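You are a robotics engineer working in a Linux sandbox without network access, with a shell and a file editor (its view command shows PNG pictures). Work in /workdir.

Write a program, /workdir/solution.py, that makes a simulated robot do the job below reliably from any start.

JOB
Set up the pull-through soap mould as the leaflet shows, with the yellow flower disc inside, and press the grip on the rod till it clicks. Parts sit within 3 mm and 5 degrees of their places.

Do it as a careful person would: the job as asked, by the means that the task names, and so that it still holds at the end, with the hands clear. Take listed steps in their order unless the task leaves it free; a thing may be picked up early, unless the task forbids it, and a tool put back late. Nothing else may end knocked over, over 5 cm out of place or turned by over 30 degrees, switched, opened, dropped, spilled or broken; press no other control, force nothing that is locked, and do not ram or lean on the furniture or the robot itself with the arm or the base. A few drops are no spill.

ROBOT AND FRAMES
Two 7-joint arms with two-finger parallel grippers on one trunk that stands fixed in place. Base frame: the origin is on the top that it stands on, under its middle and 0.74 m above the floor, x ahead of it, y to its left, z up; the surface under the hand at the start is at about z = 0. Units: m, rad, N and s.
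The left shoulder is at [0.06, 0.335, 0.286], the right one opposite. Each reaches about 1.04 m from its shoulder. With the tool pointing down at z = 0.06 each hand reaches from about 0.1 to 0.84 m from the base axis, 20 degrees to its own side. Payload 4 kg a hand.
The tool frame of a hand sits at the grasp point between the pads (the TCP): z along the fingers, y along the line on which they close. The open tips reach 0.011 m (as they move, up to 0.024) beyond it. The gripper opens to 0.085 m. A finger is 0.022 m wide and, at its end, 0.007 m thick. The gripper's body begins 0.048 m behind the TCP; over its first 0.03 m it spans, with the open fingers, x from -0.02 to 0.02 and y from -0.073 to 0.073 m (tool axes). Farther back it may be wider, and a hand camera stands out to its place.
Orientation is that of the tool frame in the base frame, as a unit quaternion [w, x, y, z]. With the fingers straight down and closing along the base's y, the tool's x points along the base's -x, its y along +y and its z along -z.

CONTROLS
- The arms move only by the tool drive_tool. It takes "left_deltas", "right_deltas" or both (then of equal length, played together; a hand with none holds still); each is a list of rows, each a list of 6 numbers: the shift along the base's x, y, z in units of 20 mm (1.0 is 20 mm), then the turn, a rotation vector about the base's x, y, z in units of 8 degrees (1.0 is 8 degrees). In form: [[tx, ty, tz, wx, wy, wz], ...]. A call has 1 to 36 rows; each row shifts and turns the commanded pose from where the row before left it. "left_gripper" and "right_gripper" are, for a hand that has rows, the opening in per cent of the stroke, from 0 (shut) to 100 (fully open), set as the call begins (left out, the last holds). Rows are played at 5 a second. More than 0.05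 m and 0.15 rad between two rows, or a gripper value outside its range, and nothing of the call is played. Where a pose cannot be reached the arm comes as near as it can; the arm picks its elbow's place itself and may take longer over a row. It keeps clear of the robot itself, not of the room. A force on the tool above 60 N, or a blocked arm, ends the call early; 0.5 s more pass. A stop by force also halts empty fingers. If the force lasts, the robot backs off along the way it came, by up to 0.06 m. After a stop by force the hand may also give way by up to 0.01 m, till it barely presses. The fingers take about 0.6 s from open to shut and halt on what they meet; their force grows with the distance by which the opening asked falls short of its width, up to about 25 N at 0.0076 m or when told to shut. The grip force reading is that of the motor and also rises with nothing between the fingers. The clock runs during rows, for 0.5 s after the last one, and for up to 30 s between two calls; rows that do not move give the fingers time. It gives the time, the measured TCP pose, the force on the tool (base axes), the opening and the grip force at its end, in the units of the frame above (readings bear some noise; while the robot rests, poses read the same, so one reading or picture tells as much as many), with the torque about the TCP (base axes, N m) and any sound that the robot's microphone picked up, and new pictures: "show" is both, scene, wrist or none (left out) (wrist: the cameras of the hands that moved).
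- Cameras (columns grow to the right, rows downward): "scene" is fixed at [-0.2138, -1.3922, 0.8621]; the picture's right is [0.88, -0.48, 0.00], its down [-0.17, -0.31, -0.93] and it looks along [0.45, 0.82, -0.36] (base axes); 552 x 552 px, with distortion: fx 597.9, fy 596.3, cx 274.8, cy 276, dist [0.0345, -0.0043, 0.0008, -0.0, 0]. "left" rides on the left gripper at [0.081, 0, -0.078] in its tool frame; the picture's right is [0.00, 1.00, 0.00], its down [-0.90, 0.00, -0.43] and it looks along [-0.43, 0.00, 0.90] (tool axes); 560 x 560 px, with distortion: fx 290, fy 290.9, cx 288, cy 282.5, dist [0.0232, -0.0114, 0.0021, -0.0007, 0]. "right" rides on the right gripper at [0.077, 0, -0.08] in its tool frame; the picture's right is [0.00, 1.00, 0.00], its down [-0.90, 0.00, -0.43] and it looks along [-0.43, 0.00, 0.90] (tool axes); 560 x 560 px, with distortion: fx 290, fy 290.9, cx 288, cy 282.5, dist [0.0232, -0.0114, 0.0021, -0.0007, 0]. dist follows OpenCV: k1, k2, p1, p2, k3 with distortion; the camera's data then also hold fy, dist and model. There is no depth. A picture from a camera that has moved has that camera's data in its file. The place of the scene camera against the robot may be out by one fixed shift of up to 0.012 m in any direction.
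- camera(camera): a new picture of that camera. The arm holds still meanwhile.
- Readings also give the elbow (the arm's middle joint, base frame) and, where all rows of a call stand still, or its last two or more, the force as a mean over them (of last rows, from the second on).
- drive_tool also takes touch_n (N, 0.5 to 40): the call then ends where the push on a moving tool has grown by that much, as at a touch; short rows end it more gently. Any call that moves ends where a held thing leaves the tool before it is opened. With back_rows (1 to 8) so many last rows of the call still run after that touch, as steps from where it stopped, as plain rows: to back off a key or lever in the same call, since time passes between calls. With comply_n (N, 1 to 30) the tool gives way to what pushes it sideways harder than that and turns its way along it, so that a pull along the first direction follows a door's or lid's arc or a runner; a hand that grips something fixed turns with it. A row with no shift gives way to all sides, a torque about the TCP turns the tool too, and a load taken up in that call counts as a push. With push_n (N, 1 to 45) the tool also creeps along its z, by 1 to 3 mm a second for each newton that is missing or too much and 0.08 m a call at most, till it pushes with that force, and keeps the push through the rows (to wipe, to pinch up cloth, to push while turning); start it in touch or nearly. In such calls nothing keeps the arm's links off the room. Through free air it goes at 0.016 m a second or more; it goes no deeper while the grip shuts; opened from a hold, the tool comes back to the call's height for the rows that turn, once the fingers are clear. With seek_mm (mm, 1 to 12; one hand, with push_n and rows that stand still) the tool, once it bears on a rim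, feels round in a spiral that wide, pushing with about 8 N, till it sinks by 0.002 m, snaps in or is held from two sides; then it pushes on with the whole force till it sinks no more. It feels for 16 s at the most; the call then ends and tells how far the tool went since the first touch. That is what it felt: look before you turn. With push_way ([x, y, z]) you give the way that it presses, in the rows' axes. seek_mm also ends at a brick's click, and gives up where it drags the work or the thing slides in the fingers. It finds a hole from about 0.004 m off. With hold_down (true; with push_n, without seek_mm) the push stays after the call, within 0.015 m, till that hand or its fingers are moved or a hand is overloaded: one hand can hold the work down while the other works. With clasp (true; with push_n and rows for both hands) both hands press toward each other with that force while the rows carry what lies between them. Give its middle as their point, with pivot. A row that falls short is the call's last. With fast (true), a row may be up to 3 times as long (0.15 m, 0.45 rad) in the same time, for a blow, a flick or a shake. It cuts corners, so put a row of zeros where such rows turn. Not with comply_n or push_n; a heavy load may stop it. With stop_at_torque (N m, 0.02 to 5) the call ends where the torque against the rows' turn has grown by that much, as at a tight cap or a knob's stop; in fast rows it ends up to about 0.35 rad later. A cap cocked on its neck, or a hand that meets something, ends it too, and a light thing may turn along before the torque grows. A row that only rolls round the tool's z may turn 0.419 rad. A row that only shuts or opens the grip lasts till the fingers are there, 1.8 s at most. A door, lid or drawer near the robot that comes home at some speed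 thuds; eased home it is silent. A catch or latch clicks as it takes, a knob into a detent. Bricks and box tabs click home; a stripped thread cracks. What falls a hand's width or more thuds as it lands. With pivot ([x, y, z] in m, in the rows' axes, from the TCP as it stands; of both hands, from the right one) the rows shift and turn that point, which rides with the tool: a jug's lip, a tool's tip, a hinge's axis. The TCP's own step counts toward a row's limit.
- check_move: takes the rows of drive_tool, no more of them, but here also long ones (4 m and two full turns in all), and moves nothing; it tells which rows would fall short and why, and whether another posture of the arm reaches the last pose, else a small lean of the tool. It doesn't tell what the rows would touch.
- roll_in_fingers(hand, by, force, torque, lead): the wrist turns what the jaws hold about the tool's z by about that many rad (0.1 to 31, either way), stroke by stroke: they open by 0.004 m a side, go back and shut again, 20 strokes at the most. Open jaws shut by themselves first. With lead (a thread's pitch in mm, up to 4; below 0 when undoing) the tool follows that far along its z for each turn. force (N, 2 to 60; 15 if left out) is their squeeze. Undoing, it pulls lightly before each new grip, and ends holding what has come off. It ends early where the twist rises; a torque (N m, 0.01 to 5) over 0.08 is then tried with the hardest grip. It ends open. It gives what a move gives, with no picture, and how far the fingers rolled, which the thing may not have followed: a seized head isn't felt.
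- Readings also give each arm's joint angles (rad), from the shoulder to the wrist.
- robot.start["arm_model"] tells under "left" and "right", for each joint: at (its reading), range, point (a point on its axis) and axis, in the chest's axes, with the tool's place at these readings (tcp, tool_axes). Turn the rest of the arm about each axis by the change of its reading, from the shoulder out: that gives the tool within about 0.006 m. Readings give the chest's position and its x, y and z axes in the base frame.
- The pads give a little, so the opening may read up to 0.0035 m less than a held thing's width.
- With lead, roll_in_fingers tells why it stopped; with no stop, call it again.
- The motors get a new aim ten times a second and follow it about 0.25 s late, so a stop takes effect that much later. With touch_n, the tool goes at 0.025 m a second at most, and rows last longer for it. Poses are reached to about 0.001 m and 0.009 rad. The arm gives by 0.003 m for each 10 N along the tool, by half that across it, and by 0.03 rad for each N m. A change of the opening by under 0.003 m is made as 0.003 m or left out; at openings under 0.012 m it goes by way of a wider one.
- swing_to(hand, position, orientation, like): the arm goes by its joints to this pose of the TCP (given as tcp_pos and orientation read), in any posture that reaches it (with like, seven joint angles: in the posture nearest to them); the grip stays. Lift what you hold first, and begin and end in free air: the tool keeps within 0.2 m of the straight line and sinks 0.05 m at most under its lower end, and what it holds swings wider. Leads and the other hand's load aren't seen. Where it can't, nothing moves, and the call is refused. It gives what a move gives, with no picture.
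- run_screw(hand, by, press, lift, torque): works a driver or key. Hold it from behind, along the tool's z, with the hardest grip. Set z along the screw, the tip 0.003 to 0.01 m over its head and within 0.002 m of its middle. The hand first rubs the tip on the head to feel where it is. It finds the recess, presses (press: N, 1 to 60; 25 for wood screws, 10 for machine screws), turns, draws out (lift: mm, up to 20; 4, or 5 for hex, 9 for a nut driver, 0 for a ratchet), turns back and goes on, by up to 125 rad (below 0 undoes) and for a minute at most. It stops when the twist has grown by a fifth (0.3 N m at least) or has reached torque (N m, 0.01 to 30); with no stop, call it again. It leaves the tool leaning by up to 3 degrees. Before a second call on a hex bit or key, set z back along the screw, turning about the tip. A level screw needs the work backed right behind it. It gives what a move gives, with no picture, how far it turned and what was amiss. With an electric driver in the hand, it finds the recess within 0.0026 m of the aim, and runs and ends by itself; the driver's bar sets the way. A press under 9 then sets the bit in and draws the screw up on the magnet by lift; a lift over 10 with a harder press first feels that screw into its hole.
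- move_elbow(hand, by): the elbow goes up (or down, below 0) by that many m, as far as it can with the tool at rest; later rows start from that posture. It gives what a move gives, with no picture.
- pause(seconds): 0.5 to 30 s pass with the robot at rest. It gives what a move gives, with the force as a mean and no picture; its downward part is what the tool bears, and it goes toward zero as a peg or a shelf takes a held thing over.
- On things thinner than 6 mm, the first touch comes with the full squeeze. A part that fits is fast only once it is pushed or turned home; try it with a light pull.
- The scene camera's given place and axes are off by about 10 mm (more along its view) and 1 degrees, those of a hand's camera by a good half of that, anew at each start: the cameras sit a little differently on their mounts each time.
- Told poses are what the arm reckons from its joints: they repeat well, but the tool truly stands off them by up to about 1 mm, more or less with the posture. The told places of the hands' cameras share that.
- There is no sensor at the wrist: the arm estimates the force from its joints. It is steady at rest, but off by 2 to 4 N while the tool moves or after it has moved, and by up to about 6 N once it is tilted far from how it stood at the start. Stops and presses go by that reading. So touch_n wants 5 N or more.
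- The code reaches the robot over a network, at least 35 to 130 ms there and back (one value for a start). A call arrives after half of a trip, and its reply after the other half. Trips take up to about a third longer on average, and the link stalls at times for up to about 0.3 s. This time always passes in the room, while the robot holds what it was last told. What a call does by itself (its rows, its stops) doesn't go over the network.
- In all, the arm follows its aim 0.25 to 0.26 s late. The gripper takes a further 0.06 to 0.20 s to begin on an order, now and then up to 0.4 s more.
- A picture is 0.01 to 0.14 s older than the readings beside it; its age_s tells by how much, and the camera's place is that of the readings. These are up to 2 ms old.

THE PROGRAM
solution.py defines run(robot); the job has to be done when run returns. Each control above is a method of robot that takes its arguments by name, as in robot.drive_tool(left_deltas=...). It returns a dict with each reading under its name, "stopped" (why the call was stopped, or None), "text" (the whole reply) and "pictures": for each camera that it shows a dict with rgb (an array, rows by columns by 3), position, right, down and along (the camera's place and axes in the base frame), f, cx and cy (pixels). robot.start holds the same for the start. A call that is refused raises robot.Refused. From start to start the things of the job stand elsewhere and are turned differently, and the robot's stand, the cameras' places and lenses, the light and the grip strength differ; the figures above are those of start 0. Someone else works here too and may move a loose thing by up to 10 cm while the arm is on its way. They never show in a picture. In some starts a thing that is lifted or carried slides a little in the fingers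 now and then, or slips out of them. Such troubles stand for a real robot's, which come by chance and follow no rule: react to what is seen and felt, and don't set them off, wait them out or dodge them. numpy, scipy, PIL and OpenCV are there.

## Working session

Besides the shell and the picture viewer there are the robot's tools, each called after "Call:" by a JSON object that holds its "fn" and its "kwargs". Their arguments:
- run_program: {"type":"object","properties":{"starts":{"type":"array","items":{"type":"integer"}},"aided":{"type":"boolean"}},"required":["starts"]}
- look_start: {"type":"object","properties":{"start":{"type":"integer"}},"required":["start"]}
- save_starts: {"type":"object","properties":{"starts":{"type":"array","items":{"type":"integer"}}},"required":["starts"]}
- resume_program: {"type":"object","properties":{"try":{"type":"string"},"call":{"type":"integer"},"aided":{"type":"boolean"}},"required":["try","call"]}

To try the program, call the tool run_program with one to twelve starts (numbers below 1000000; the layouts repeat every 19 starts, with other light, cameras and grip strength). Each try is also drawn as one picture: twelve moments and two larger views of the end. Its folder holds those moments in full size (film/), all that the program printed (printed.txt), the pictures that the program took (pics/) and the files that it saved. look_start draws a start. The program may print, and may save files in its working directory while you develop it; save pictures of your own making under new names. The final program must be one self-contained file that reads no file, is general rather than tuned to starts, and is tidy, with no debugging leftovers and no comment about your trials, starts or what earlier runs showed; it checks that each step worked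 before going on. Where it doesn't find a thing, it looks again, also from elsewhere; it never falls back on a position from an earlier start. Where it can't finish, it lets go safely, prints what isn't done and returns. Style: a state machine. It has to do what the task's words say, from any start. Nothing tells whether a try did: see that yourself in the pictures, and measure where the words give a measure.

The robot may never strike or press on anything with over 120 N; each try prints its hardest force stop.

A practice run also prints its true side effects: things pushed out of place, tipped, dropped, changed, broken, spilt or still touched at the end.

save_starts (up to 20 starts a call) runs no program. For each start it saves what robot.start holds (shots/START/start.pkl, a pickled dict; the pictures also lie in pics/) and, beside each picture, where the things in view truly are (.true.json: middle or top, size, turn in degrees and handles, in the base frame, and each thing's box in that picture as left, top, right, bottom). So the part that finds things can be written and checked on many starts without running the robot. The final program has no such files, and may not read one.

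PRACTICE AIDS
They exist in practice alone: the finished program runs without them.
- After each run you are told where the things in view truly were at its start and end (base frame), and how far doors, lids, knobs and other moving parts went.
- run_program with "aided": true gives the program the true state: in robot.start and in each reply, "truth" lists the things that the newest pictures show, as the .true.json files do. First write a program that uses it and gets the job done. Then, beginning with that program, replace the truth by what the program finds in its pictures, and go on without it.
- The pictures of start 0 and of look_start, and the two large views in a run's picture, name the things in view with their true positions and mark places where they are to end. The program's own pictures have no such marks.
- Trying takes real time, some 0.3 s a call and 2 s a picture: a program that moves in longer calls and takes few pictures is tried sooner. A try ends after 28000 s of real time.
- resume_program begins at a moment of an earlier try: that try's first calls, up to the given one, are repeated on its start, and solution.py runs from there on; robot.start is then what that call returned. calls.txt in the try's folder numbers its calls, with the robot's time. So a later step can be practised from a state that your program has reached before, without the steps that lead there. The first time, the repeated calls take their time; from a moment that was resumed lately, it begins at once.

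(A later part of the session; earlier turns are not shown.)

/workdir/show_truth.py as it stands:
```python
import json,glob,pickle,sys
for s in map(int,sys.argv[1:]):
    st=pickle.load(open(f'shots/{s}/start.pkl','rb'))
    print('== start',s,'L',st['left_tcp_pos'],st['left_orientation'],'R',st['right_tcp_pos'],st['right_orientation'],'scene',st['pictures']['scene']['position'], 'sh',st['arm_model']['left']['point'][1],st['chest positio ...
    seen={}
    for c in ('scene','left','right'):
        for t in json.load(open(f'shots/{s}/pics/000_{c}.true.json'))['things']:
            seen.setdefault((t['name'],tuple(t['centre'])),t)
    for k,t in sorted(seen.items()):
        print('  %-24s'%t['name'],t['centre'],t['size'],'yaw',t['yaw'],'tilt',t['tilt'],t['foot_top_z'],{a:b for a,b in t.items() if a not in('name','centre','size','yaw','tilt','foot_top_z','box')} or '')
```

```bash
cd /workdir; python3 show_truth.py 10 11 12 13 14 15 16 17 18
```

```text
== start 10 L [0.4297, 0.3324, 0.2645] [0.0, 0.0, 1.0, 0.0] R [0.3728, -0.0493, 0.318] [0.0, 0.0, 1.0, 0.0] scene [-0.1187 -1.0941  0.7037] sh [0.0557, 0.3333, 0.0] [-0.0001, 0.0001, 0.2857]
  column mould foot        [0.32, 0.07, 0.028] [0.11, 0.11, 0.038] yaw 20.0 tilt 0 [0.009, 0.047] 
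  column mould kit board   [0.325, 0.073, 0.018] [0.58, 0.26, 0.036] yaw -89.0 tilt 0 [0.0, 0.036] 
  flower pattern disc      [0.438, 0.333, 0.018] [0.043, 0.043, 0.017] yaw -108.0 tilt 0 [0.009, 0.026] 
  guide collar             [0.189, 0.036, 0.016] [0.057, 0.057, 0.017] yaw -64.0 tilt 16 [-0.003, 0.035] 
  leaflet                  [0.58, 0.085, 0.133] [0.42, 0.193, 0.265] yaw -90.0 tilt 0 [0.0, 0.265] 
  mould end cap            [0.373, 0.189, 0.023] [0.057, 0.057, 0.028] yaw -89.0 tilt 0 [0.009, 0.037] 
  mould pipe               [0.342, 0.358, 0.069] [0.05, 0.05, 0.12] yaw 112.0 tilt 0 [0.009, 0.129] 
  pouring spout            [0.209, -0.099, 0.033] [0.056, 0.056, 0.047] yaw -98.0 tilt 0 [0.009, 0.056] 
  pull rod                 [0.422, -0.103, 0.032] [0.016, 0.016, 0.186] yaw 1.0 tilt 90 [0.022, 0.042] 
  rod grip                 [0.355, -0.128, 0.022] [0.022, 0.022, 0.025] yaw -68.0 tilt 0 [0.009, 0.034] 
  star pattern disc        [0.278, 0.176, 0.018] [0.043, 0.043, 0.017] yaw -89.0 tilt 0 [0.009, 0.026] 
  wheel pattern disc       [0.276, 0.32, 0.018] [0.043, 0.043, 0.017] yaw -89.0 tilt 0 [0.009, 0.026] 
== start 11 L [0.4032, 0.2209, 0.3667] [0.0, 0.0, 1.0, -0.001] R [0.3526, -0.1308, 0.3661] [0.0, -0.001, 1.0, 0.0] scene [ 0.0517 -0.6807  0.613 ] sh [0.0566, 0.3341, 0.0] [-0.0002, 0.0, 0.2856]
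  column mould foot        [0.312, 0.065, 0.028] [0.11, 0.11, 0.038] yaw 72.0 tilt 0 [0.009, 0.047] 
  column mould kit board   [0.33, 0.085, 0.018] [0.58, 0.26, 0.036] yaw -90.0 tilt 0 [0.0, 0.036] 
  flower pattern disc      [0.465, 0.353, 0.016] [0.043, 0.043, 0.017] yaw 150.0 tilt 22 [-0.003, 0.035] 
  guide collar             [0.259, -0.062, 0.018] [0.057, 0.057, 0.017] yaw 95.0 tilt 0 [0.009, 0.026] 
  leaflet                  [0.582, 0.063, 0.133] [0.42, 0.193, 0.265] yaw -92.0 tilt 0 [0.0, 0.265] 
  mould end cap            [0.394, 0.24, 0.023] [0.057, 0.057, 0.028] yaw 99.0 tilt 0 [0.009, 0.037] 
  mould pipe               [0.358, 0.33, 0.069] [0.05, 0.05, 0.12] yaw 61.0 tilt 0 [0.009, 0.129] 
  pouring spout            [0.345, -0.156, 0.033] [0.056, 0.056, 0.047] yaw -113.0 tilt 0 [0.009, 0.056] 
  pull rod                 [0.424, -0.093, 0.032] [0.016, 0.016, 0.186] yaw 0.0 tilt 90 [0.022, 0.042] 
  rod grip                 [0.352, 0.171, 0.022] [0.022, 0.022, 0.025] yaw 134.0 tilt 0 [0.009, 0.034] 
  star pattern disc        [0.285, 0.188, 0.018] [0.043, 0.043, 0.017] yaw -90.0 tilt 0 [0.009, 0.026] 
  wheel pattern disc       [0.285, 0.332, 0.018] [0.043, 0.043, 0.017] yaw -90.0 tilt 0 [0.009, 0.026] 
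== start 12 L [0.3801, 0.2575, 0.2623] [-0.001, -0.001, 1.0, 0.0] R [0.3679, -0.0779, 0.2368] [0.0, -0.001, 1.0, 0.0] scene [-0.0928  0.0077  0.776 ] sh [0.0643, 0.3268, 0.0] [-0.0, -0.0001, 0.2857]
  column mould foot        [0.145, 0.081, 0.026] [0.11, 0.11, 0.038] yaw 155.0 tilt 7 [-0.001, 0.053] 
  column mould kit board   [0.28, 0.085, 0.018] [0.58, 0.26, 0.036] yaw -90.0 tilt 0 [0.0, 0.036] 
  flower pattern disc      [0.258, 0.253, 0.018] [0.043, 0.043, 0.017] yaw 178.0 tilt 0 [0.009, 0.026] 
  guide collar             [0.24, -0.04, 0.018] [0.057, 0.057, 0.017] yaw -90.0 tilt 0 [0.009, 0.026] 
  leaflet                  [0.53, 0.085, 0.133] [0.42, 0.193, 0.265] yaw -90.0 tilt 0 [0.0, 0.265] 
  mould end cap            [0.371, 0.126, 0.023] [0.057, 0.057, 0.028] yaw -4.0 tilt 0 [0.009, 0.037] 
  mould pipe               [0.161, 0.288, 0.069] [0.05, 0.05, 0.12] yaw 166.0 tilt 0 [0.009, 0.129] 
  pouring spout            [0.186, -0.134, 0.033] [0.056, 0.056, 0.047] yaw 116.0 tilt 0 [0.009, 0.056] 
  pull rod                 [0.374, -0.093, 0.032] [0.016, 0.016, 0.186] yaw 0.0 tilt 90 [0.022, 0.042] 
  rod grip                 [0.295, -0.013, 0.022] [0.022, 0.022, 0.025] yaw 97.0 tilt 0 [0.009, 0.034] 
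  star pattern disc        [0.235, 0.188, 0.018] [0.043, 0.043, 0.017] yaw -90.0 tilt 0 [0.009, 0.026] 
  wheel pattern disc       [0.235, 0.332, 0.018] [0.043, 0.043, 0.017] yaw -90.0 tilt 0 [0.009, 0.026] 
== start 13 L [0.3873, 0.3811, 0.3493] [-0.001, 0.0, 1.0, 0.0] R [0.3761, -0.0078, 0.3461] [-0.001, 0.001, 1.0, 0.0] scene [-1.1746 -1.877   1.3395] sh [0.0605, 0.3354, 0.0] [-0.0001, 0.0001, 0.2858]
  column mould foot        [0.216, 0.118, 0.027] [0.11, 0.11, 0.038] yaw 1.0 tilt 2 [0.005, 0.048] 
  column mould kit board   [0.33, 0.134, 0.018] [0.58, 0.26, 0.036] yaw -88.0 tilt 0 [0.0, 0.036] 
  flower pattern disc      [0.442, 0.411, 0.018] [0.043, 0.043, 0.017] yaw 162.0 tilt 0 [0.009, 0.026] 
  guide collar             [0.26, 0.001, 0.018] [0.057, 0.057, 0.017] yaw -14.0 tilt 0 [0.009, 0.026] 
  leaflet                  [0.556, 0.135, 0.773] [0.42, 0.193, 0.265] yaw 90.0 tilt 0 [0.64, 0.905] 
  leaflet                  [0.58, 0.135, 0.133] [0.42, 0.193, 0.265] yaw -90.0 tilt 0 [0.0, 0.265] 
  mould end cap            [0.371, 0.085, 0.023] [0.057, 0.057, 0.028] yaw 83.0 tilt 0 [0.009, 0.037] 
  mould pipe               [0.359, 0.402, 0.069] [0.05, 0.05, 0.12] yaw -48.0 tilt 0 [0.009, 0.129] 
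  pouring spout            [0.322, -0.149, 0.033] [0.056, 0.056, 0.047] yaw -41.0 tilt 0 [0.009, 0.056] 
  pull rod                 [0.429, -0.041, 0.032] [0.016, 0.016, 0.186] yaw 2.0 tilt 90 [0.022, 0.042] 
  rod grip                 [0.358, 0.161, 0.022] [0.022, 0.022, 0.025] yaw 31.0 tilt 0 [0.009, 0.034] 
  star pattern disc        [0.282, 0.236, 0.018] [0.043, 0.043, 0.017] yaw -88.0 tilt 0 [0.009, 0.026] 
  wheel pattern disc       [0.278, 0.38, 0.018] [0.043, 0.043, 0.017] yaw -88.0 tilt 0 [0.009, 0.026] 
== start 14 L [0.405, 0.3617, 0.2919] [0.0, 0.0, 1.0, 0.0] R [0.3766, 0.0036, 0.3325] [0.001, 0.0, 1.0, 0.001] scene [-0.0841  0.0373  0.79  ] sh [0.0632, 0.3343, 0.0] [-0.0001, 0.0001, 0.2857]
  column mould foot        [0.323, 0.167, 0.028] [0.11, 0.11, 0.038] yaw 71.0 tilt 0 [0.009, 0.047] 
  column mould kit board   [0.322, 0.171, 0.018] [0.58, 0.26, 0.036] yaw -90.0 tilt 0 [0.0, 0.036] 
  flower pattern disc      [0.234, 0.344, 0.018] [0.043, 0.043, 0.017] yaw -121.0 tilt 0 [0.009, 0.026] 
  guide collar             [0.199, -0.003, 0.018] [0.057, 0.057, 0.017] yaw 7.0 tilt 0 [0.009, 0.026] 
  leaflet                  [0.58, 0.17, 0.133] [0.42, 0.193, 0.265] yaw -91.0 tilt 0 [0.0, 0.265] 
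  mould end cap            [0.378, 0.314, 0.023] [0.057, 0.057, 0.028] yaw 135.0 tilt 0 [0.009, 0.037] 
  mould pipe               [0.362, 0.44, 0.069] [0.05, 0.05, 0.12] yaw -128.0 tilt 0 [0.009, 0.129] 
  pouring spout            [0.273, -0.086, 0.033] [0.056, 0.056, 0.047] yaw -79.0 tilt 0 [0.009, 0.056] 
  pull rod                 [0.418, -0.006, 0.032] [0.016, 0.016, 0.186] yaw 0.0 tilt 90 [0.022, 0.042] 
  rod grip                 [0.432, 0.172, 0.022] [0.022, 0.022, 0.025] yaw 136.0 tilt 0 [0.009, 0.034] 
  star pattern disc        [0.276, 0.274, 0.018] [0.043, 0.043, 0.017] yaw -90.0 tilt 0 [0.009, 0.026] 
  wheel pattern disc       [0.275, 0.418, 0.018] [0.043, 0.043, 0.017] yaw -90.0 tilt 0 [0.009, 0.026] 
== start 15 L [0.3107, 0.3386, 0.2984] [-0.001, 0.002, 1.0, 0.001] R [0.3757, 0.019, 0.2352] [0.0, 0.0, 1.0, -0.001] scene [-0.0816  0.0227  0.7872] sh [0.0552, 0.3276, 0.0] [-0.0, 0.0001, 0.2858]
  column mould foot        [0.212, 0.136, 0.028] [0.11, 0.11, 0.038] yaw -91.0 tilt 0 [0.009, 0.047] 
  column mould kit board   [0.272, 0.135, 0.018] [0.58, 0.26, 0.036] yaw -91.0 tilt 0 [0.0, 0.036] 
  flower pattern disc      [0.139, 0.318, 0.016] [0.043, 0.043, 0.017] yaw -93.0 tilt 21 [0.0, 0.032] 
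  guide collar             [0.202, -0.02, 0.018] [0.057, 0.057, 0.017] yaw 169.0 tilt 0 [0.009, 0.026] 
  leaflet                  [0.535, 0.118, 0.133] [0.42, 0.193, 0.265] yaw -90.0 tilt 0 [0.0, 0.265] 
  mould end cap            [0.352, 0.267, 0.023] [0.057, 0.057, 0.028] yaw -71.0 tilt 0 [0.009, 0.037] 
  mould pipe               [0.453, 0.474, 0.025] [0.05, 0.05, 0.12] yaw -41.0 tilt 90 [-0.004, 0.054] 
  pouring spout            [0.243, -0.12, 0.033] [0.056, 0.056, 0.047] yaw 1.0 tilt 0 [0.009, 0.056] 
  pull rod                 [0.364, -0.044, 0.032] [0.016, 0.016, 0.186] yaw -1.0 tilt 90 [0.022, 0.042] 
  rod grip                 [0.315, 0.118, 0.022] [0.022, 0.022, 0.025] yaw 95.0 tilt 0 [0.009, 0.034] 
  star pattern disc        [0.229, 0.239, 0.018] [0.043, 0.043, 0.017] yaw -91.0 tilt 0 [0.009, 0.026] 
  wheel pattern disc       [0.231, 0.383, 0.018] [0.043, 0.043, 0.017] yaw -91.0 tilt 0 [0.009, 0.026] 
== start 16 L [0.3991, 0.3694, 0.2817] [0.0, -0.002, 1.0, 0.001] R [0.3752, -0.0291, 0.2732] [0.0, -0.001, 1.0, 0.001] scene [-0.0876  0.0348  0.7861] sh [0.0551, 0.3322, 0.0] [0.0001, -0.0002, 0.2857]
  column mould foot        [0.301, 0.151, 0.028] [0.11, 0.11, 0.038] yaw -20.0 tilt 0 [0.009, 0.047] 
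  column mould kit board   [0.305, 0.165, 0.018] [0.58, 0.26, 0.036] yaw -94.0 tilt 0 [0.0, 0.036] 
  flower pattern disc      [0.191, 0.297, 0.018] [0.043, 0.043, 0.017] yaw 104.0 tilt 0 [0.009, 0.026] 
  guide collar             [0.256, 0.043, 0.018] [0.057, 0.057, 0.017] yaw -94.0 tilt 0 [0.009, 0.026] 
  leaflet                  [0.573, 0.159, 0.133] [0.42, 0.193, 0.265] yaw -89.0 tilt 0 [0.0, 0.265] 
  mould end cap            [0.402, 0.298, 0.023] [0.057, 0.057, 0.028] yaw 96.0 tilt 0 [0.009, 0.037] 
  mould pipe               [0.348, 0.419, 0.069] [0.05, 0.05, 0.12] yaw -19.0 tilt 0 [0.009, 0.129] 
  pouring spout            [0.197, -0.067, 0.033] [0.056, 0.056, 0.047] yaw -152.0 tilt 0 [0.009, 0.056] 
  pull rod                 [0.387, -0.019, 0.032] [0.016, 0.016, 0.186] yaw -4.0 tilt 90 [0.022, 0.042] 
  rod grip                 [0.413, 0.185, 0.022] [0.022, 0.022, 0.025] yaw -48.0 tilt 0 [0.009, 0.034] 
  star pattern disc        [0.266, 0.271, 0.018] [0.043, 0.043, 0.017] yaw -94.0 tilt 0 [0.009, 0.026] 
  wheel pattern disc       [0.276, 0.414, 0.018] [0.043, 0.043, 0.017] yaw -94.0 tilt 0 [0.009, 0.026] 
== start 17 L [0.3915, 0.2405, 0.2915] [0.0, 0.001, 1.0, 0.0] R [0.3557, -0.1223, 0.3626] [0.0, 0.0, 1.0, 0.0] scene [-0.9272 -2.1181  1.3113] sh [0.0577, 0.3349, 0.0] [-0.0, 0.0002, 0.2857]
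  column mould foot        [0.274, 0.083, 0.028] [0.11, 0.11, 0.038] yaw -89.0 tilt 0 [0.009, 0.047] 
  column mould kit board   [0.334, 0.084, 0.018] [0.58, 0.26, 0.036] yaw -89.0 tilt 0 [0.0, 0.036] 
  flower pattern disc      [0.197, 0.288, 0.016] [0.043, 0.043, 0.017] yaw 65.0 tilt 23 [-0.003, 0.035] 
  guide collar             [0.222, -0.105, 0.018] [0.057, 0.057, 0.017] yaw 83.0 tilt 0 [0.009, 0.026] 
  leaflet                  [0.58, 0.085, 0.133] [0.42, 0.193, 0.265] yaw -90.0 tilt 0 [0.0, 0.265] 
  mould end cap            [0.418, 0.168, 0.023] [0.057, 0.057, 0.028] yaw -172.0 tilt 0 [0.009, 0.037] 
  mould pipe               [0.413, 0.33, 0.069] [0.05, 0.05, 0.12] yaw 151.0 tilt 0 [0.009, 0.129] 
  pouring spout            [0.373, -0.237, 0.018] [0.056, 0.056, 0.047] yaw 14.0 tilt 64 [-0.023, 0.059] 
  pull rod                 [0.43, -0.094, 0.032] [0.016, 0.016, 0.186] yaw 1.0 tilt 90 [0.022, 0.042] 
  rod grip                 [0.439, 0.071, 0.022] [0.022, 0.022, 0.025] yaw 159.0 tilt 0 [0.009, 0.034] 
  star pattern disc        [0.288, 0.186, 0.018] [0.043, 0.043, 0.017] yaw -89.0 tilt 0 [0.009, 0.026] 
  wheel pattern disc       [0.286, 0.33, 0.018] [0.043, 0.043, 0.017] yaw -89.0 tilt 0 [0.009, 0.026] 
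== start 18 L [0.3816, 0.4398, 0.3671] [0.001, -0.001, 1.0, 0.0] R [0.3707, 0.0644, 0.2719] [0.0, 0.0, 1.0, 0.001] scene [-0.0862  0.0345  0.7871] sh [0.0601, 0.3354, 0.0] [-0.0002, -0.0, 0.2859]
  column mould foot        [0.208, 0.189, 0.026] [0.11, 0.11, 0.038] yaw -89.0 tilt 3 [0.005, 0.048] 
  column mould kit board   [0.33, 0.185, 0.018] [0.58, 0.26, 0.036] yaw -90.0 tilt 0 [0.0, 0.036] 
  flower pattern disc      [0.276, 0.071, 0.018] [0.043, 0.043, 0.017] yaw -16.0 tilt 0 [0.009, 0.026] 
  guide collar             [0.276, -0.101, 0.018] [0.057, 0.057, 0.017] yaw -131.0 tilt 0 [0.009, 0.026] 
  leaflet                  [0.578, 0.174, 0.133] [0.42, 0.193, 0.265] yaw -89.0 tilt 0 [0.0, 0.265] 
  mould end cap            [0.411, 0.256, 0.023] [0.057, 0.057, 0.028] yaw -140.0 tilt 0 [0.009, 0.037] 
  mould pipe               [0.366, 0.471, 0.069] [0.05, 0.05, 0.12] yaw 38.0 tilt 0 [0.009, 0.129] 
  pouring spout            [0.37, -0.042, 0.033] [0.056, 0.056, 0.047] yaw -81.0 tilt 0 [0.009, 0.056] 
  pull rod                 [0.424, 0.007, 0.032] [0.016, 0.016, 0.186] yaw 0.0 tilt 90 [0.022, 0.042] 
  rod grip                 [0.364, 0.148, 0.022] [0.022, 0.022, 0.025] yaw 171.0 tilt 0 [0.009, 0.034] 
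  star pattern disc        [0.285, 0.288, 0.018] [0.043, 0.043, 0.017] yaw -90.0 tilt 0 [0.009, 0.026] 
  wheel pattern disc       [0.285, 0.432, 0.018] [0.043, 0.043, 0.017] yaw -90.0 tilt 0 [0.009, 0.026] 
```

```bash
cd /workdir; cat > mont.py <<'E'
import sys,cv2,numpy as np
def mont(files,out,cols=3,scale=1.0,labels=None):
    ims=[]
    for i,f in enumerate(files):
        im=cv2.imread(f) if isinstance(f,str) else f.copy()
        im=cv2.resize(im,(int(560*scale),int(560*scale)),interpolation=cv2.INTER_AREA if scale<1 else cv2.INTER_CUBIC)
        lab=labels[i] if labels else (f[-34:] if isinstance(f,str) else str(i))
        cv2.putText(im,lab,(3,14),0,0.45,(0,255,255),1)
        ims.append(im)
    while len(ims)%cols: ims.append(np.zeros_like(ims[0]))
    cv2.imwrite(out,np.vstack([np.hstack(ims[i:i+cols]) for i in range(0,len(ims),cols)]))
if __name__=='__main__':
    mont(sys.argv[4:],sys.argv[1],int(sys.argv[2]),float(sys.argv[3]))
E
mkdir -p v; python3 mont.py v/a.png 3 1 shots/{1,3,4}/pics/000_{scene,left,right}.png
```

```text
(no output)
```

View /workdir/v/a.png

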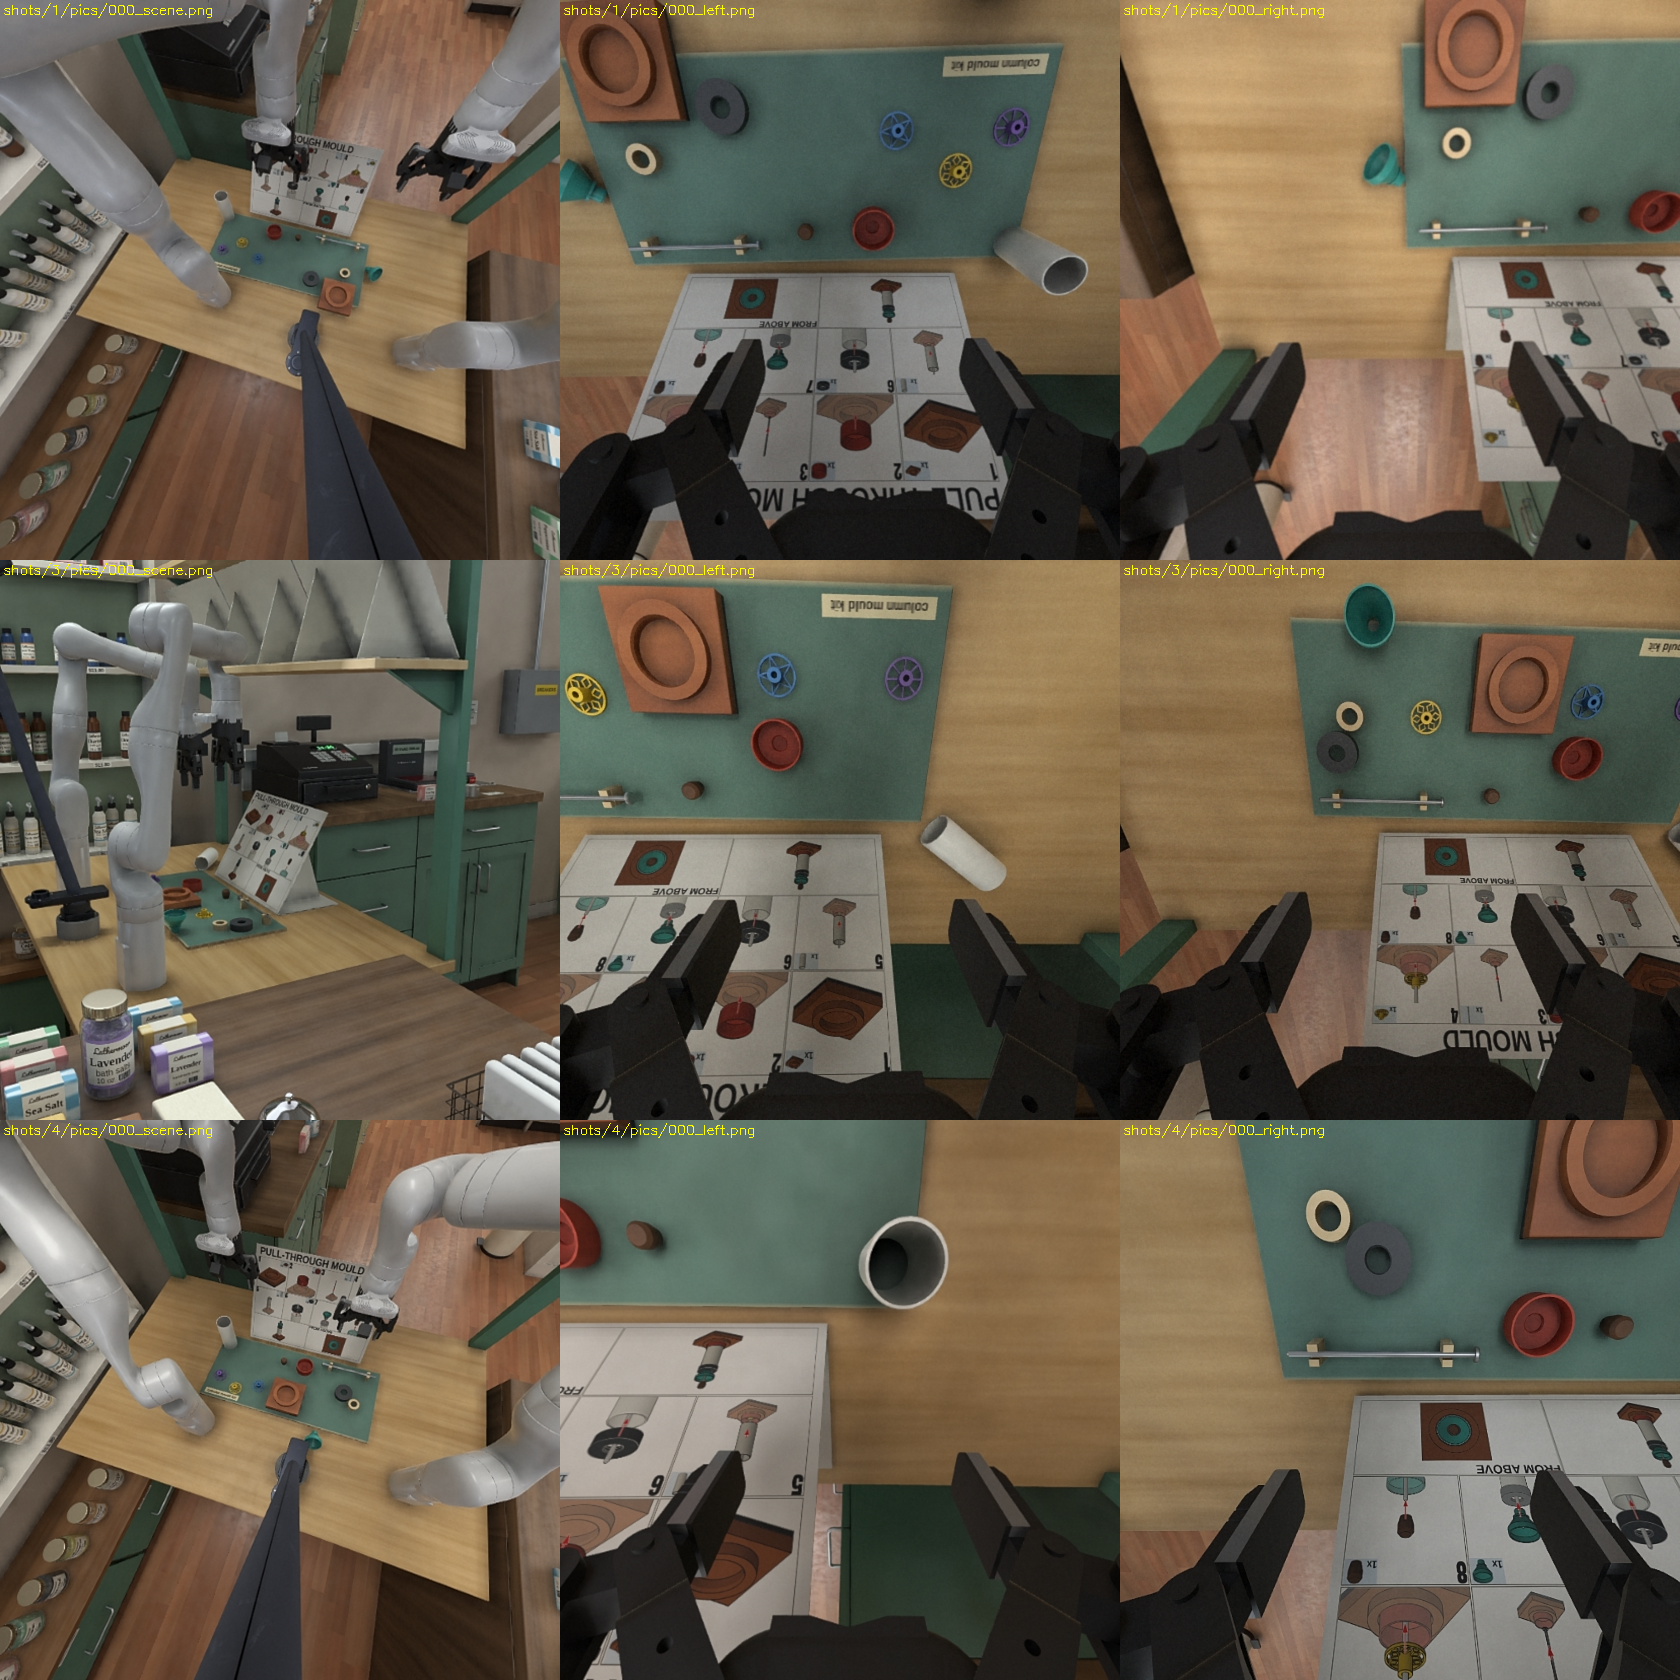

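```bash
cd /workdir; cat > devlib.py <<'E'
import numpy as np, cv2, pickle, os
from scipy.spatial.transform import Rotation as Rot
DOWN=np.array([[-1.,0,0],[0,1,0],[0,0,-1]])
def q2R(q): return Rot.from_quat([q[1],q[2],q[3],q[0]]).as_matrix()
def R2q(R):
    x,y,z,w=Rot.from_matrix(R).as_quat(); return [w,x,y,z]
def Rz(d): return Rot.from_euler('z',d,degrees=True).as_matrix()
def Ry(d): return Rot.from_euler('y',d,degrees=True).as_matrix()
def Rx(d): return Rot.from_euler('x',d,degrees=True).as_matrix()
class Arm:
    def __init__(s,robot,side):
        s.r=robot; s.side=side; s.take(robot.start); s.cp=s.p.copy(); s.cR=s.R.copy()
    def take(s,o):
        s.o=o; s.p=np.array(o[s.side+'_tcp_pos']); s.R=q2R(o[s.side+'_orientation']); s.f=np.array(o[s.side+'_force']); s.open=o[s.side+'_opening']
    def rows(s,p,R,step=0.04,turn=0.14,p0=None,R0=None):
        p0=s.p if p0 is None else p0; R0=s.R if R0 is None else R0
        d=np.array(p)-p0; w=Rot.from_matrix(R@R0.T).as_rotvec()
        n=max(1,int(np.ceil(max(np.linalg.norm(d)/step,np.linalg.norm(w)/turn))))
        return [list(map(float,np.r_[d/n/0.02,np.degrees(w)/n/8]))]*n
    def go(s,p,R=None,grip=None,step=0.04,turn=0.14,tail=0,verbose=True,**kw):
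        R=s.R if R is None else R
        rows=s.rows(p,R,step,turn)+[[0.]*6]*tail
        while rows:
            a={s.side+'_deltas':rows[:36]}; rows=rows[36:]
            if grip is not None: a[s.side+'_gripper']=grip
            o=s.r.drive_tool(**a,**kw); s.take(o)
            if o['stopped']: break
        if verbose: print(s.side,'go',np.round(p,4),'->',s.p,'ang',round(np.degrees(Rot.from_matrix(R@s.R.T).magnitude()),2),'F',s.f,'open',s.open,'stop',o['stopped'],'t',o['t'])
        return o
    def pic(s,name=None):
        o=s.r.camera(camera=s.side); p=o['pictures'][s.side]
        if name: pickle.dump((p,o.get('truth')),open(name+'.pkl','wb'))
        return p
E
cat > solution.py <<'E'
import sys; sys.path.insert(0,'/workdir')
from devlib import *
def run(robot):
    print(os.getcwd()); print(dir(robot))
    L=Arm(robot,'left'); R=Arm(robot,'right')
    R.go([0.3,-0.35,0.35])
    T=Ry(-55)@DOWN
    for z,x in((0.30,0.47),(0.22,0.42)):
        for y in (0.23,0.14,0.04,-0.05):
            o=L.go([x,y,z],T); L.pic()
    print(o['text'])
E
```

```text
(no output)
```

Call:
{"fn": "run_program", "kwargs": {"starts": [5], "aided": true}}

```text
start 5: the program ran to its end; ended at 17 s after 17 calls; force stops 0; side effects: none; picture: runs/002_start5/film.png
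truly, at the start (base frame, m): column mould foot middle [0.27, 0.085, 0.028], turned -90.0 degrees; mould end cap middle [0.36, -0.05, 0.023], turned -52.0 degrees; pull rod middle [0.424, -0.093, 0.032], turned 0.0 degrees; flower pattern disc middle [0.428, 0.364, 0.018], turned -159.0 degrees; mould pipe middle [0.353, 0.307, 0.069], turned 63.0 degrees; guide collar middle [0.203, -0.021, 0.018], turned 3.0 degrees; pouring spout middle [0.362, -0.158, 0.033], turned 78.0 degrees; rod grip middle [0.448, 0.107, 0.022], turned 45.0 degrees; star pattern disc middle [0.285, 0.188, 0.018], turned -90.0 degrees; wheel pattern disc middle [0.285, 0.332, 0.018], turned -90.0 degrees; leaflet middle [0.578, 0.084, 0.133], turned -90.0 degrees; column mould kit board middle [0.33, 0.085, 0.018], turned -90.0 degrees; leaflet middle [0.556, 0.085, 0.773], turned 90.0 degrees
truly, at the end (base frame, m): column mould foot middle [0.27, 0.085, 0.028], turned -90.0 degrees; mould end cap middle [0.36, -0.05, 0.023], turned -52.0 degrees; pull rod middle [0.424, -0.093, 0.032], turned 0.0 degrees; flower pattern disc middle [0.428, 0.364, 0.018], turned -159.0 degrees; mould pipe middle [0.353, 0.307, 0.069], turned 63.0 degrees; guide collar middle [0.203, -0.021, 0.018], turned 3.0 degrees; pouring spout middle [0.362, -0.158, 0.033], turned 78.0 degrees; rod grip middle [0.448, 0.107, 0.022], turned 45.0 degrees; leaflet middle [0.578, 0.084, 0.133], turned -90.0 degrees; column mould kit board middle [0.33, 0.085, 0.018], turned -90.0 degrees
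/workdir/runs/002_start5
['Refused', '__class__', '__copy__', '__deepcopy__', '__delattr__', '__dict__', '__dir__', '__doc__', '__eq__', '__firstlineno__', '__format__', '__ge__', '__getattr__', '__getattribute__', '__getstate__', '__gt__', '__hash__', '__init__', '__init_subclass__', '__le__', '__lt__', '__module__', '__ne__', '__new__', '__reduce__', '__reduce_ex__', '__repr__', '__setattr__', '__sizeof__', '__static_attributes__', '__str__', '__subclasshook__', '__weakref__', '_answer', '_n', 'start']
right go [ 0.3  -0.35  0.35] -> [ 0.2993 -0.3494  0.3502] ang 0.16 F [ 0.8 -0.3  1.7] open 0.0851 stop None t 2.5
left go [0.47 0.23 0.3 ] -> [0.4697 0.2303 0.3004] ang 0.33 F [-0.3  0.4  1.1] open 0.0851 stop None t 4.8
left go [0.47 0.14 0.3 ] -> [0.4704 0.1393 0.2991] ang 0.33 F [-1.4  2.   0.2] open 0.0851 stop None t 6.3
left go [0.47 0.04 0.3 ] -> [0.4699 0.04   0.3001] ang 0.49 F [-2.   2.   0.5] open 0.0851 stop None t 7.6
left go [ 0.47 -0.05  0.3 ] -> [ 0.4699 -0.05    0.3004] ang 0.33 F [-1.2  1.3  1.1] open 0.0851 stop None t 9.0
left go [0.42 0.23 0.22] -> [0.4306 0.1728 0.2372] ang 0.35 F [-1.3  0.1  0.3] open 0.0851 stop None t 11.7
left go [0.42 0.14 0.22] -> [0.4203 0.1396 0.2201] ang 0.14 F [-2.   1.8  1.1] open 0.0851 stop None t 12.7
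left go [0.42 0.04 0.22] -> [0.4199 0.0731 0.2206] ang 0.14 F [-1.6  1.5 -0.1] open 0.0851 stop None t 16.3
left go [ 0.42 -0.05  0.22] -> [0.42   0.0735 0.2206] ang 0.14 F [-1.7  1.4 -0.1] open 0.0851 stop None t 17.3
t: 17.3
left_tcp_pos: [0.42, 0.0735, 0.2206]
left_orientation: [0.461, -0.001, 0.887, 0.0]
left_force: [-1.7, 1.4, -0.1]
left_torque: [0.0, -0.1, -0.09]
left_opening: 0.0851
left_gripper_force: 0.0
left_joint angles: [-1.101, -0.752, -1.756, 2.325, -0.731, -0.021, 2.892]
left_elbow: [-0.0841, 0.0751, 0.589]
left hand out of reach, approached as far as the arm can: row 1 (row 1: the arm would meet the robot's body; short by 0.031 m and 0.0 rad)
right_tcp_pos: [0.2992, -0.3493, 0.3495]
right_orientation: [0.0, -0.001, 1.0, 0.0]
right_force: [-0.3, -0.1, 1.4]
right_torque: [0.02, 0.29, 0.05]
right_opening: 0.0851
right_gripper_force: 0.1
right_joint angles: [0.572, -0.22, 0.508, 1.888, 0.106, 1.447, 3.058]
right_elbow: [-0.011, -0.383, 0.6969]
left joints allow a turn about the tool's z of: [0.0, -6.283]
chest position: [0.0001, 0.0001, 0.286]
chest axes: [[1.0, 0.0, 0.0], [0.0, 1.0, 0.0], [0.0, 0.0, 1.0]]
```

```bash
cd /workdir; ls -R runs/002_start5 | head -60; cat runs/002_start5/calls.txt | cut -c1-200 | head; python3 - <<'E'
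import cv2,glob
from mont import mont
fs=sorted(glob.glob('runs/002_start5/pics/*left.png'))
print(fs)
mont([cv2.rotate(cv2.imread(f),cv2.ROTATE_180) for f in fs],'v/a.png',3,1)
E
```

```text
runs/002_start5:
calls.txt
film
film.png
pics
printed.txt
solution.py

runs/002_start5/film:
00_0s.png
01_0s.png
02_6s.png
03_6s.png
04_6s.png
05_12s.png
06_12s.png
07_17s.png
08_17s.png
09_17s.png
10_17s.png
11_17s.png

runs/002_start5/pics:
000_left.json
000_left.png
000_right.json
000_right.png
000_scene.json
000_scene.png
003_left.json
003_left.png
006_left.json
006_left.png
008_left.json
008_left.png
010_left.json
010_left.png
013_left.json
013_left.png
015_left.json
015_left.png
017_left.json
017_left.png
020_left.json
020_left.png
1 2.5 s drive_tool
2 4.8 s drive_tool
3 4.9 s camera
4 6.3 s drive_tool
5 6.4 s camera
6 7.6 s drive_tool
7 7.7 s camera
8 9.0 s drive_tool
9 9.1 s camera
10 11.7 s drive_tool
['runs/002_start5/pics/000_left.png', 'runs/002_start5/pics/003_left.png', 'runs/002_start5/pics/006_left.png', 'runs/002_start5/pics/008_left.png', 'runs/002_start5/pics/010_left.png', 'runs/002_start5/pics/013_left.png', 'runs/002_start5/pics/015_left.png', 'runs/002_start5/pics/017_left.png', 'runs/002_start5/pics/020_left.png']
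```

View /workdir/v/a.png

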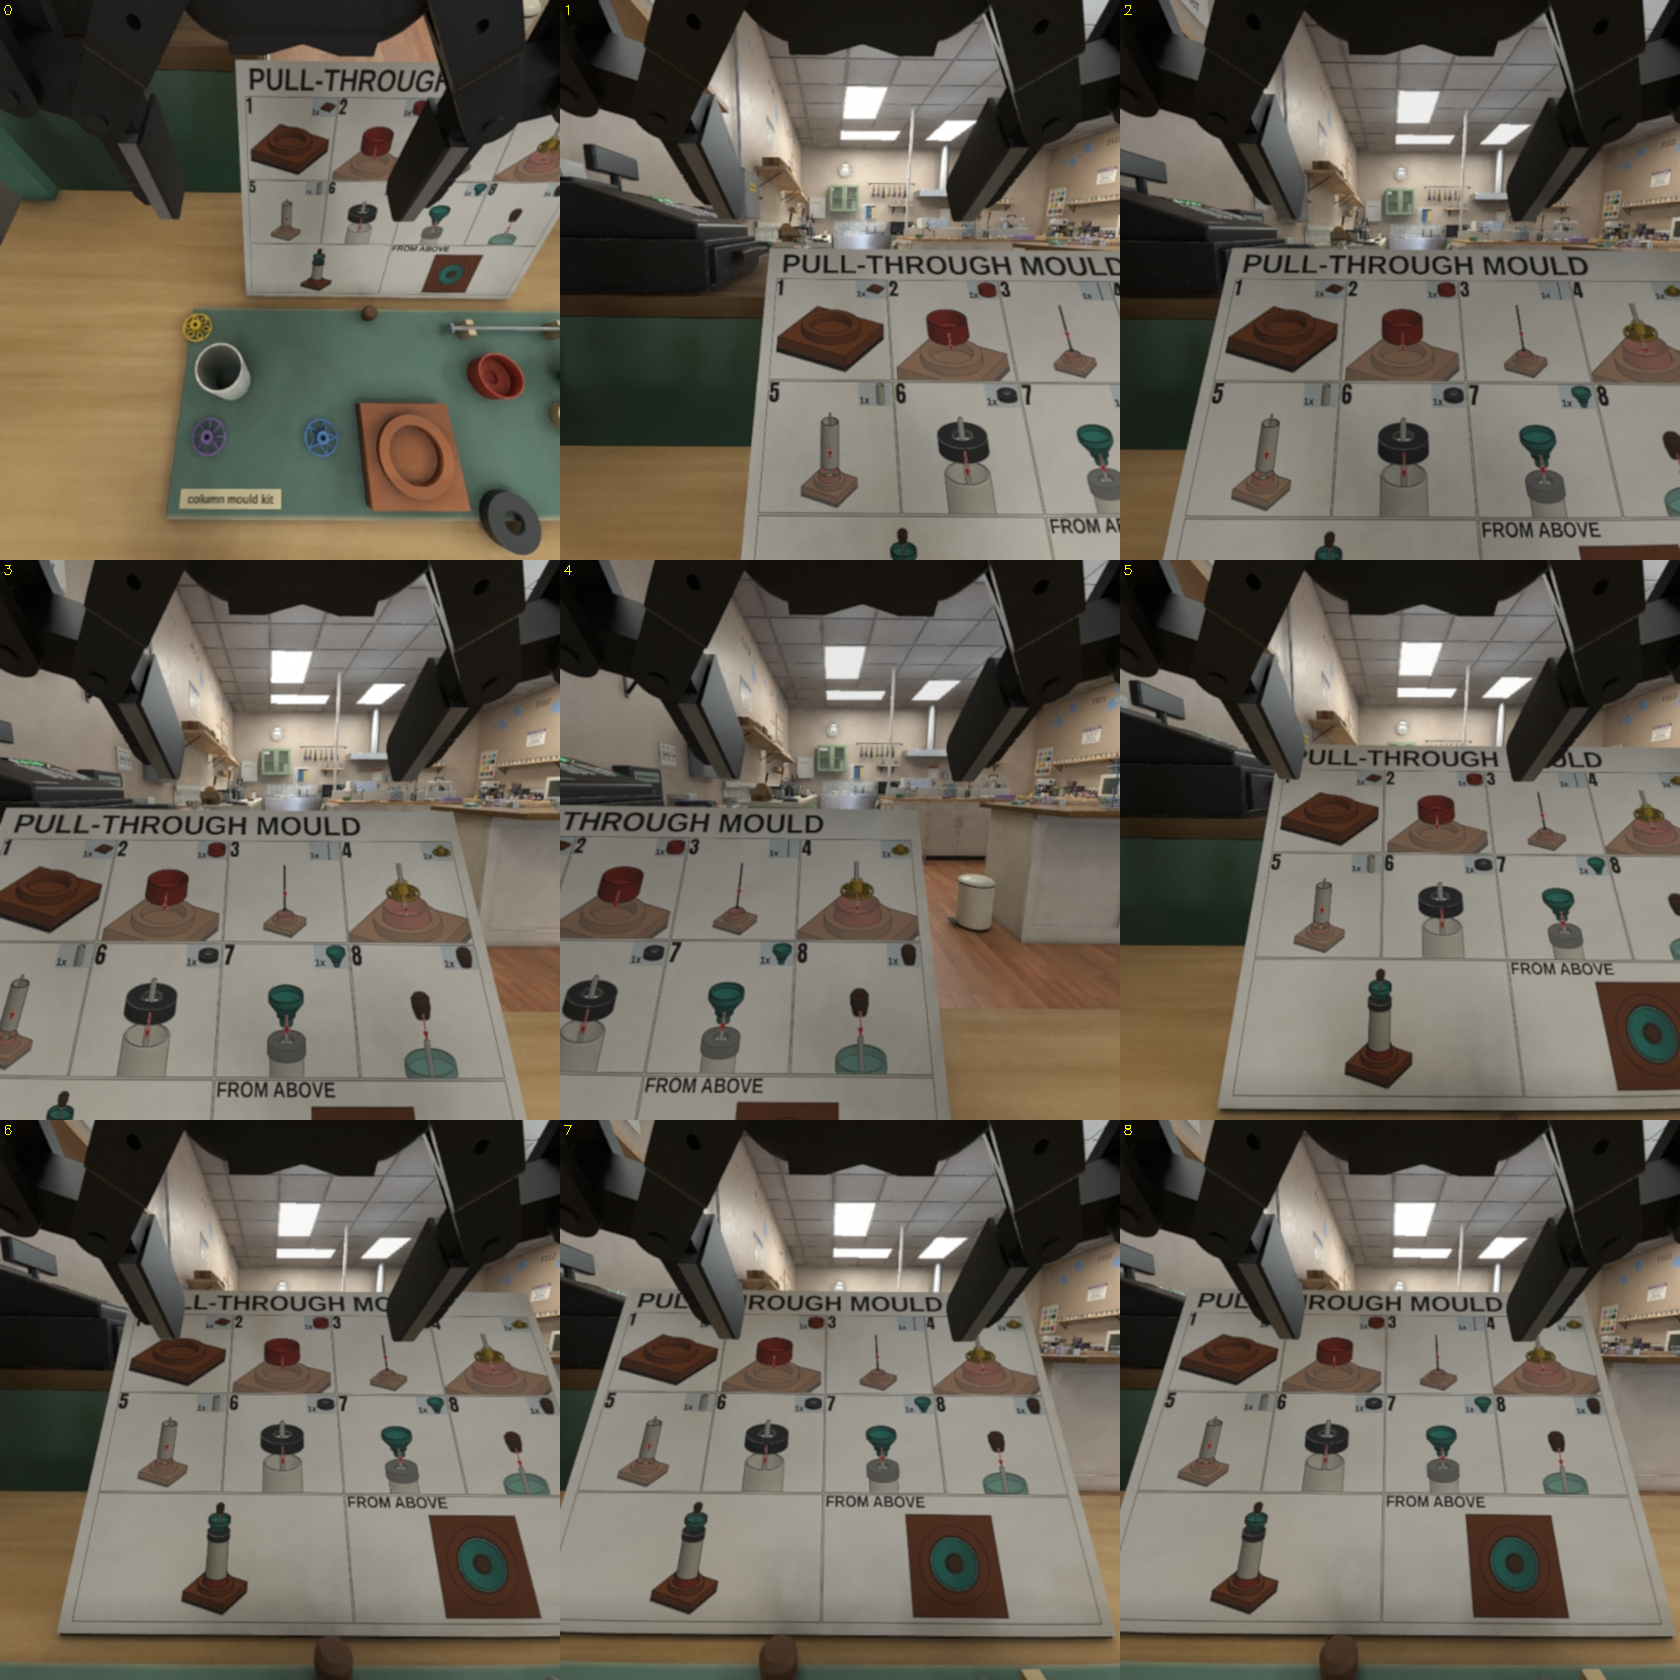

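```bash
cd /workdir; cat >> devlib.py <<'E'
CAM_T=np.array([0.079,0,-0.079]); CAM_ALONG=np.array([-0.43,0,0.903])
def truth(o,name):
    for t in o['truth']:
        if t['name']==name: return t
E
cat > solution.py <<'E'
import sys; sys.path.insert(0,'/workdir')
from devlib import *
def run(robot):
    L=Arm(robot,'left'); R=Arm(robot,'right')
    print(type(robot.start['truth']), robot.start['truth'])
    R.go([0.3,-0.35,0.35])
    T=Ry(-35)@DOWN
    for z,x in ((0.262,0.56),(0.19,0.51)):
        for y in (0.23,0.135,0.04,-0.06):
            o=L.go([x,y,z],T); L.pic()
        L.go([x-0.05,0.23,z+0.03],T)
    print(o['text'])
E
```

```text
(no output)
```

Call:
{"fn": "run_program", "kwargs": {"starts": [5], "aided": true}}

```text
start 5: the program ran to its end; ended at 20 s after 19 calls; force stops 0; side effects: none; picture: runs/003_start5/film.png
truly, at the start (base frame, m): column mould foot middle [0.27, 0.085, 0.028], turned -90.0 degrees; mould end cap middle [0.36, -0.05, 0.023], turned -52.0 degrees; pull rod middle [0.424, -0.093, 0.032], turned 0.0 degrees; flower pattern disc middle [0.428, 0.364, 0.018], turned -159.0 degrees; mould pipe middle [0.353, 0.307, 0.069], turned 63.0 degrees; guide collar middle [0.203, -0.021, 0.018], turned 3.0 degrees; pouring spout middle [0.362, -0.158, 0.033], turned 78.0 degrees; rod grip middle [0.448, 0.107, 0.022], turned 45.0 degrees; star pattern disc middle [0.285, 0.188, 0.018], turned -90.0 degrees; wheel pattern disc middle [0.285, 0.332, 0.018], turned -90.0 degrees; leaflet middle [0.578, 0.084, 0.133], turned -90.0 degrees; column mould kit board middle [0.33, 0.085, 0.018], turned -90.0 degrees; leaflet middle [0.556, 0.085, 0.773], turned 90.0 degrees
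truly, at the end (base frame, m): column mould foot middle [0.27, 0.085, 0.028], turned -90.0 degrees; mould end cap middle [0.36, -0.05, 0.023], turned -52.0 degrees; pull rod middle [0.424, -0.093, 0.032], turned 0.0 degrees; flower pattern disc middle [0.428, 0.364, 0.018], turned -159.0 degrees; mould pipe middle [0.353, 0.307, 0.069], turned 63.0 degrees; guide collar middle [0.203, -0.021, 0.018], turned 3.0 degrees; pouring spout middle [0.362, -0.158, 0.033], turned 78.0 degrees; rod grip middle [0.448, 0.107, 0.022], turned 45.0 degrees; leaflet middle [0.578, 0.084, 0.133], turned -90.0 degrees; column mould kit board middle [0.33, 0.085, 0.018], turned -90.0 degrees
: [0.043, 0.043, 0.017], 'yaw': -90.0, 'tilt': 0, 'foot_top_z': [0.009, 0.026]}, {'name': 'leaflet', 'centre': [0.578, 0.084, 0.133], 'size': [0.42, 0.193, 0.265], 'yaw': -90.0, 'tilt': 0, 'foot_top_z': [0.0, 0.265]}, {'name': 'column mould kit board', 'centre': [0.33, 0.085, 0.018], 'size': [0.58, 0.26, 0.036], 'yaw': -90.0, 'tilt': 0, 'foot_top_z': [0.0, 0.036]}, {'name': 'leaflet', 'centre': [0.556, 0.085, 0.773], 'size': [0.42, 0.193, 0.265], 'yaw': 90.0, 'tilt': 0, 'foot_top_z': [0.64, 0.905]}]
right go [ 0.3  -0.35  0.35] -> [ 0.2996 -0.3497  0.3495] ang 0.16 F [ 0.7 -0.2  2.1] open 0.0851 stop None t 2.5
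left go [0.56  0.23  0.262] -> [0.5606 0.2295 0.2613] ang 0.36 F [-1.9  0.6  0.9] open 0.0851 stop None t 4.2
left go [0.56  0.135 0.262] -> [0.5595 0.1352 0.2618] ang 0.3 F [-1.   1.5 -0.2] open 0.0851 stop None t 5.7
left go [0.56  0.04  0.262] -> [0.5599 0.0404 0.2622] ang 0.26 F [-1.8  2.4  0.5] open 0.0851 stop None t 7.1
left go [ 0.56  -0.06   0.262] -> [ 0.5605 -0.0601  0.2615] ang 0.14 F [-1.7  1.5  0.2] open 0.0851 stop None t 8.5
left go [0.51  0.23  0.292] -> [0.5099 0.2305 0.2932] ang 0.16 F [-1.5  0.8  1.4] open 0.0851 stop None t 11.0
left go [0.51 0.23 0.19] -> [0.51   0.2291 0.1896] ang 0.34 F [-1.5  0.8  0.6] open 0.0851 stop None t 12.5
left go [0.51  0.135 0.19 ] -> [0.5097 0.1351 0.1903] ang 0.12 F [-2.   0.8  1.7] open 0.0851 stop None t 13.8
left go [0.51 0.04 0.19] -> [0.5109 0.0409 0.1905] ang 0.12 F [-1.2  0.5  0.2] open 0.0851 stop None t 15.9
left go [ 0.51 -0.06  0.19] -> [ 0.5092 -0.0599  0.1887] ang 0.18 F [-1.1  1.6  1.2] open 0.0851 stop None t 17.2
left go [0.46 0.23 0.22] -> [0.4608 0.2285 0.2203] ang 0.16 F [-1.9  0.8  0.3] open 0.0851 stop None t 20.4
t: 17.2
left_tcp_pos: [0.5092, -0.0599, 0.1887]
left_orientation: [0.3, 0.001, 0.954, 0.001]
left_force: [-1.1, 1.6, 1.2]
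left_torque: [-0.04, -0.1, 0.07]
left_opening: 0.0851
left_gripper_force: 0.2
left_joint angles: [0.857, 0.586, -0.157, 1.66, 0.925, 0.756, 1.518]
left_elbow: [0.2159, 0.158, 0.6369]
right_tcp_pos: [0.2997, -0.3497, 0.3497]
right_orientation: [0.0, -0.001, 1.0, 0.0]
right_force: [1.0, -0.3, 2.1]
right_torque: [0.13, 0.54, 0.02]
right_opening: 0.0851
right_gripper_force: 0.1
right_joint angles: [0.571, -0.218, 0.508, 1.887, 0.106, 1.447, 3.058]
right_elbow: [-0.011, -0.383, 0.6969]
left joints allow a turn about the tool's z of: [1.745, -6.283]
chest position: [0.0001, 0.0001, 0.286]
chest axes: [[1.0, 0.0, 0.0], [0.0, 1.0, 0.0], [0.0, 0.0, 1.0]]
```

```bash
cd /workdir; python3 - <<'E'
import cv2,glob
from mont import mont
fs=sorted(glob.glob('runs/003_start5/pics/*left.png'))[1:]
ims=[cv2.rotate(cv2.imread(f),cv2.ROTATE_180)[220:560,110:450] for f in fs]
ims=[cv2.convertScaleAbs(i,alpha=1.5) for i in ims]
mont(ims,'v/a.png',4,0.9)
E
```

```text
(no output)
```

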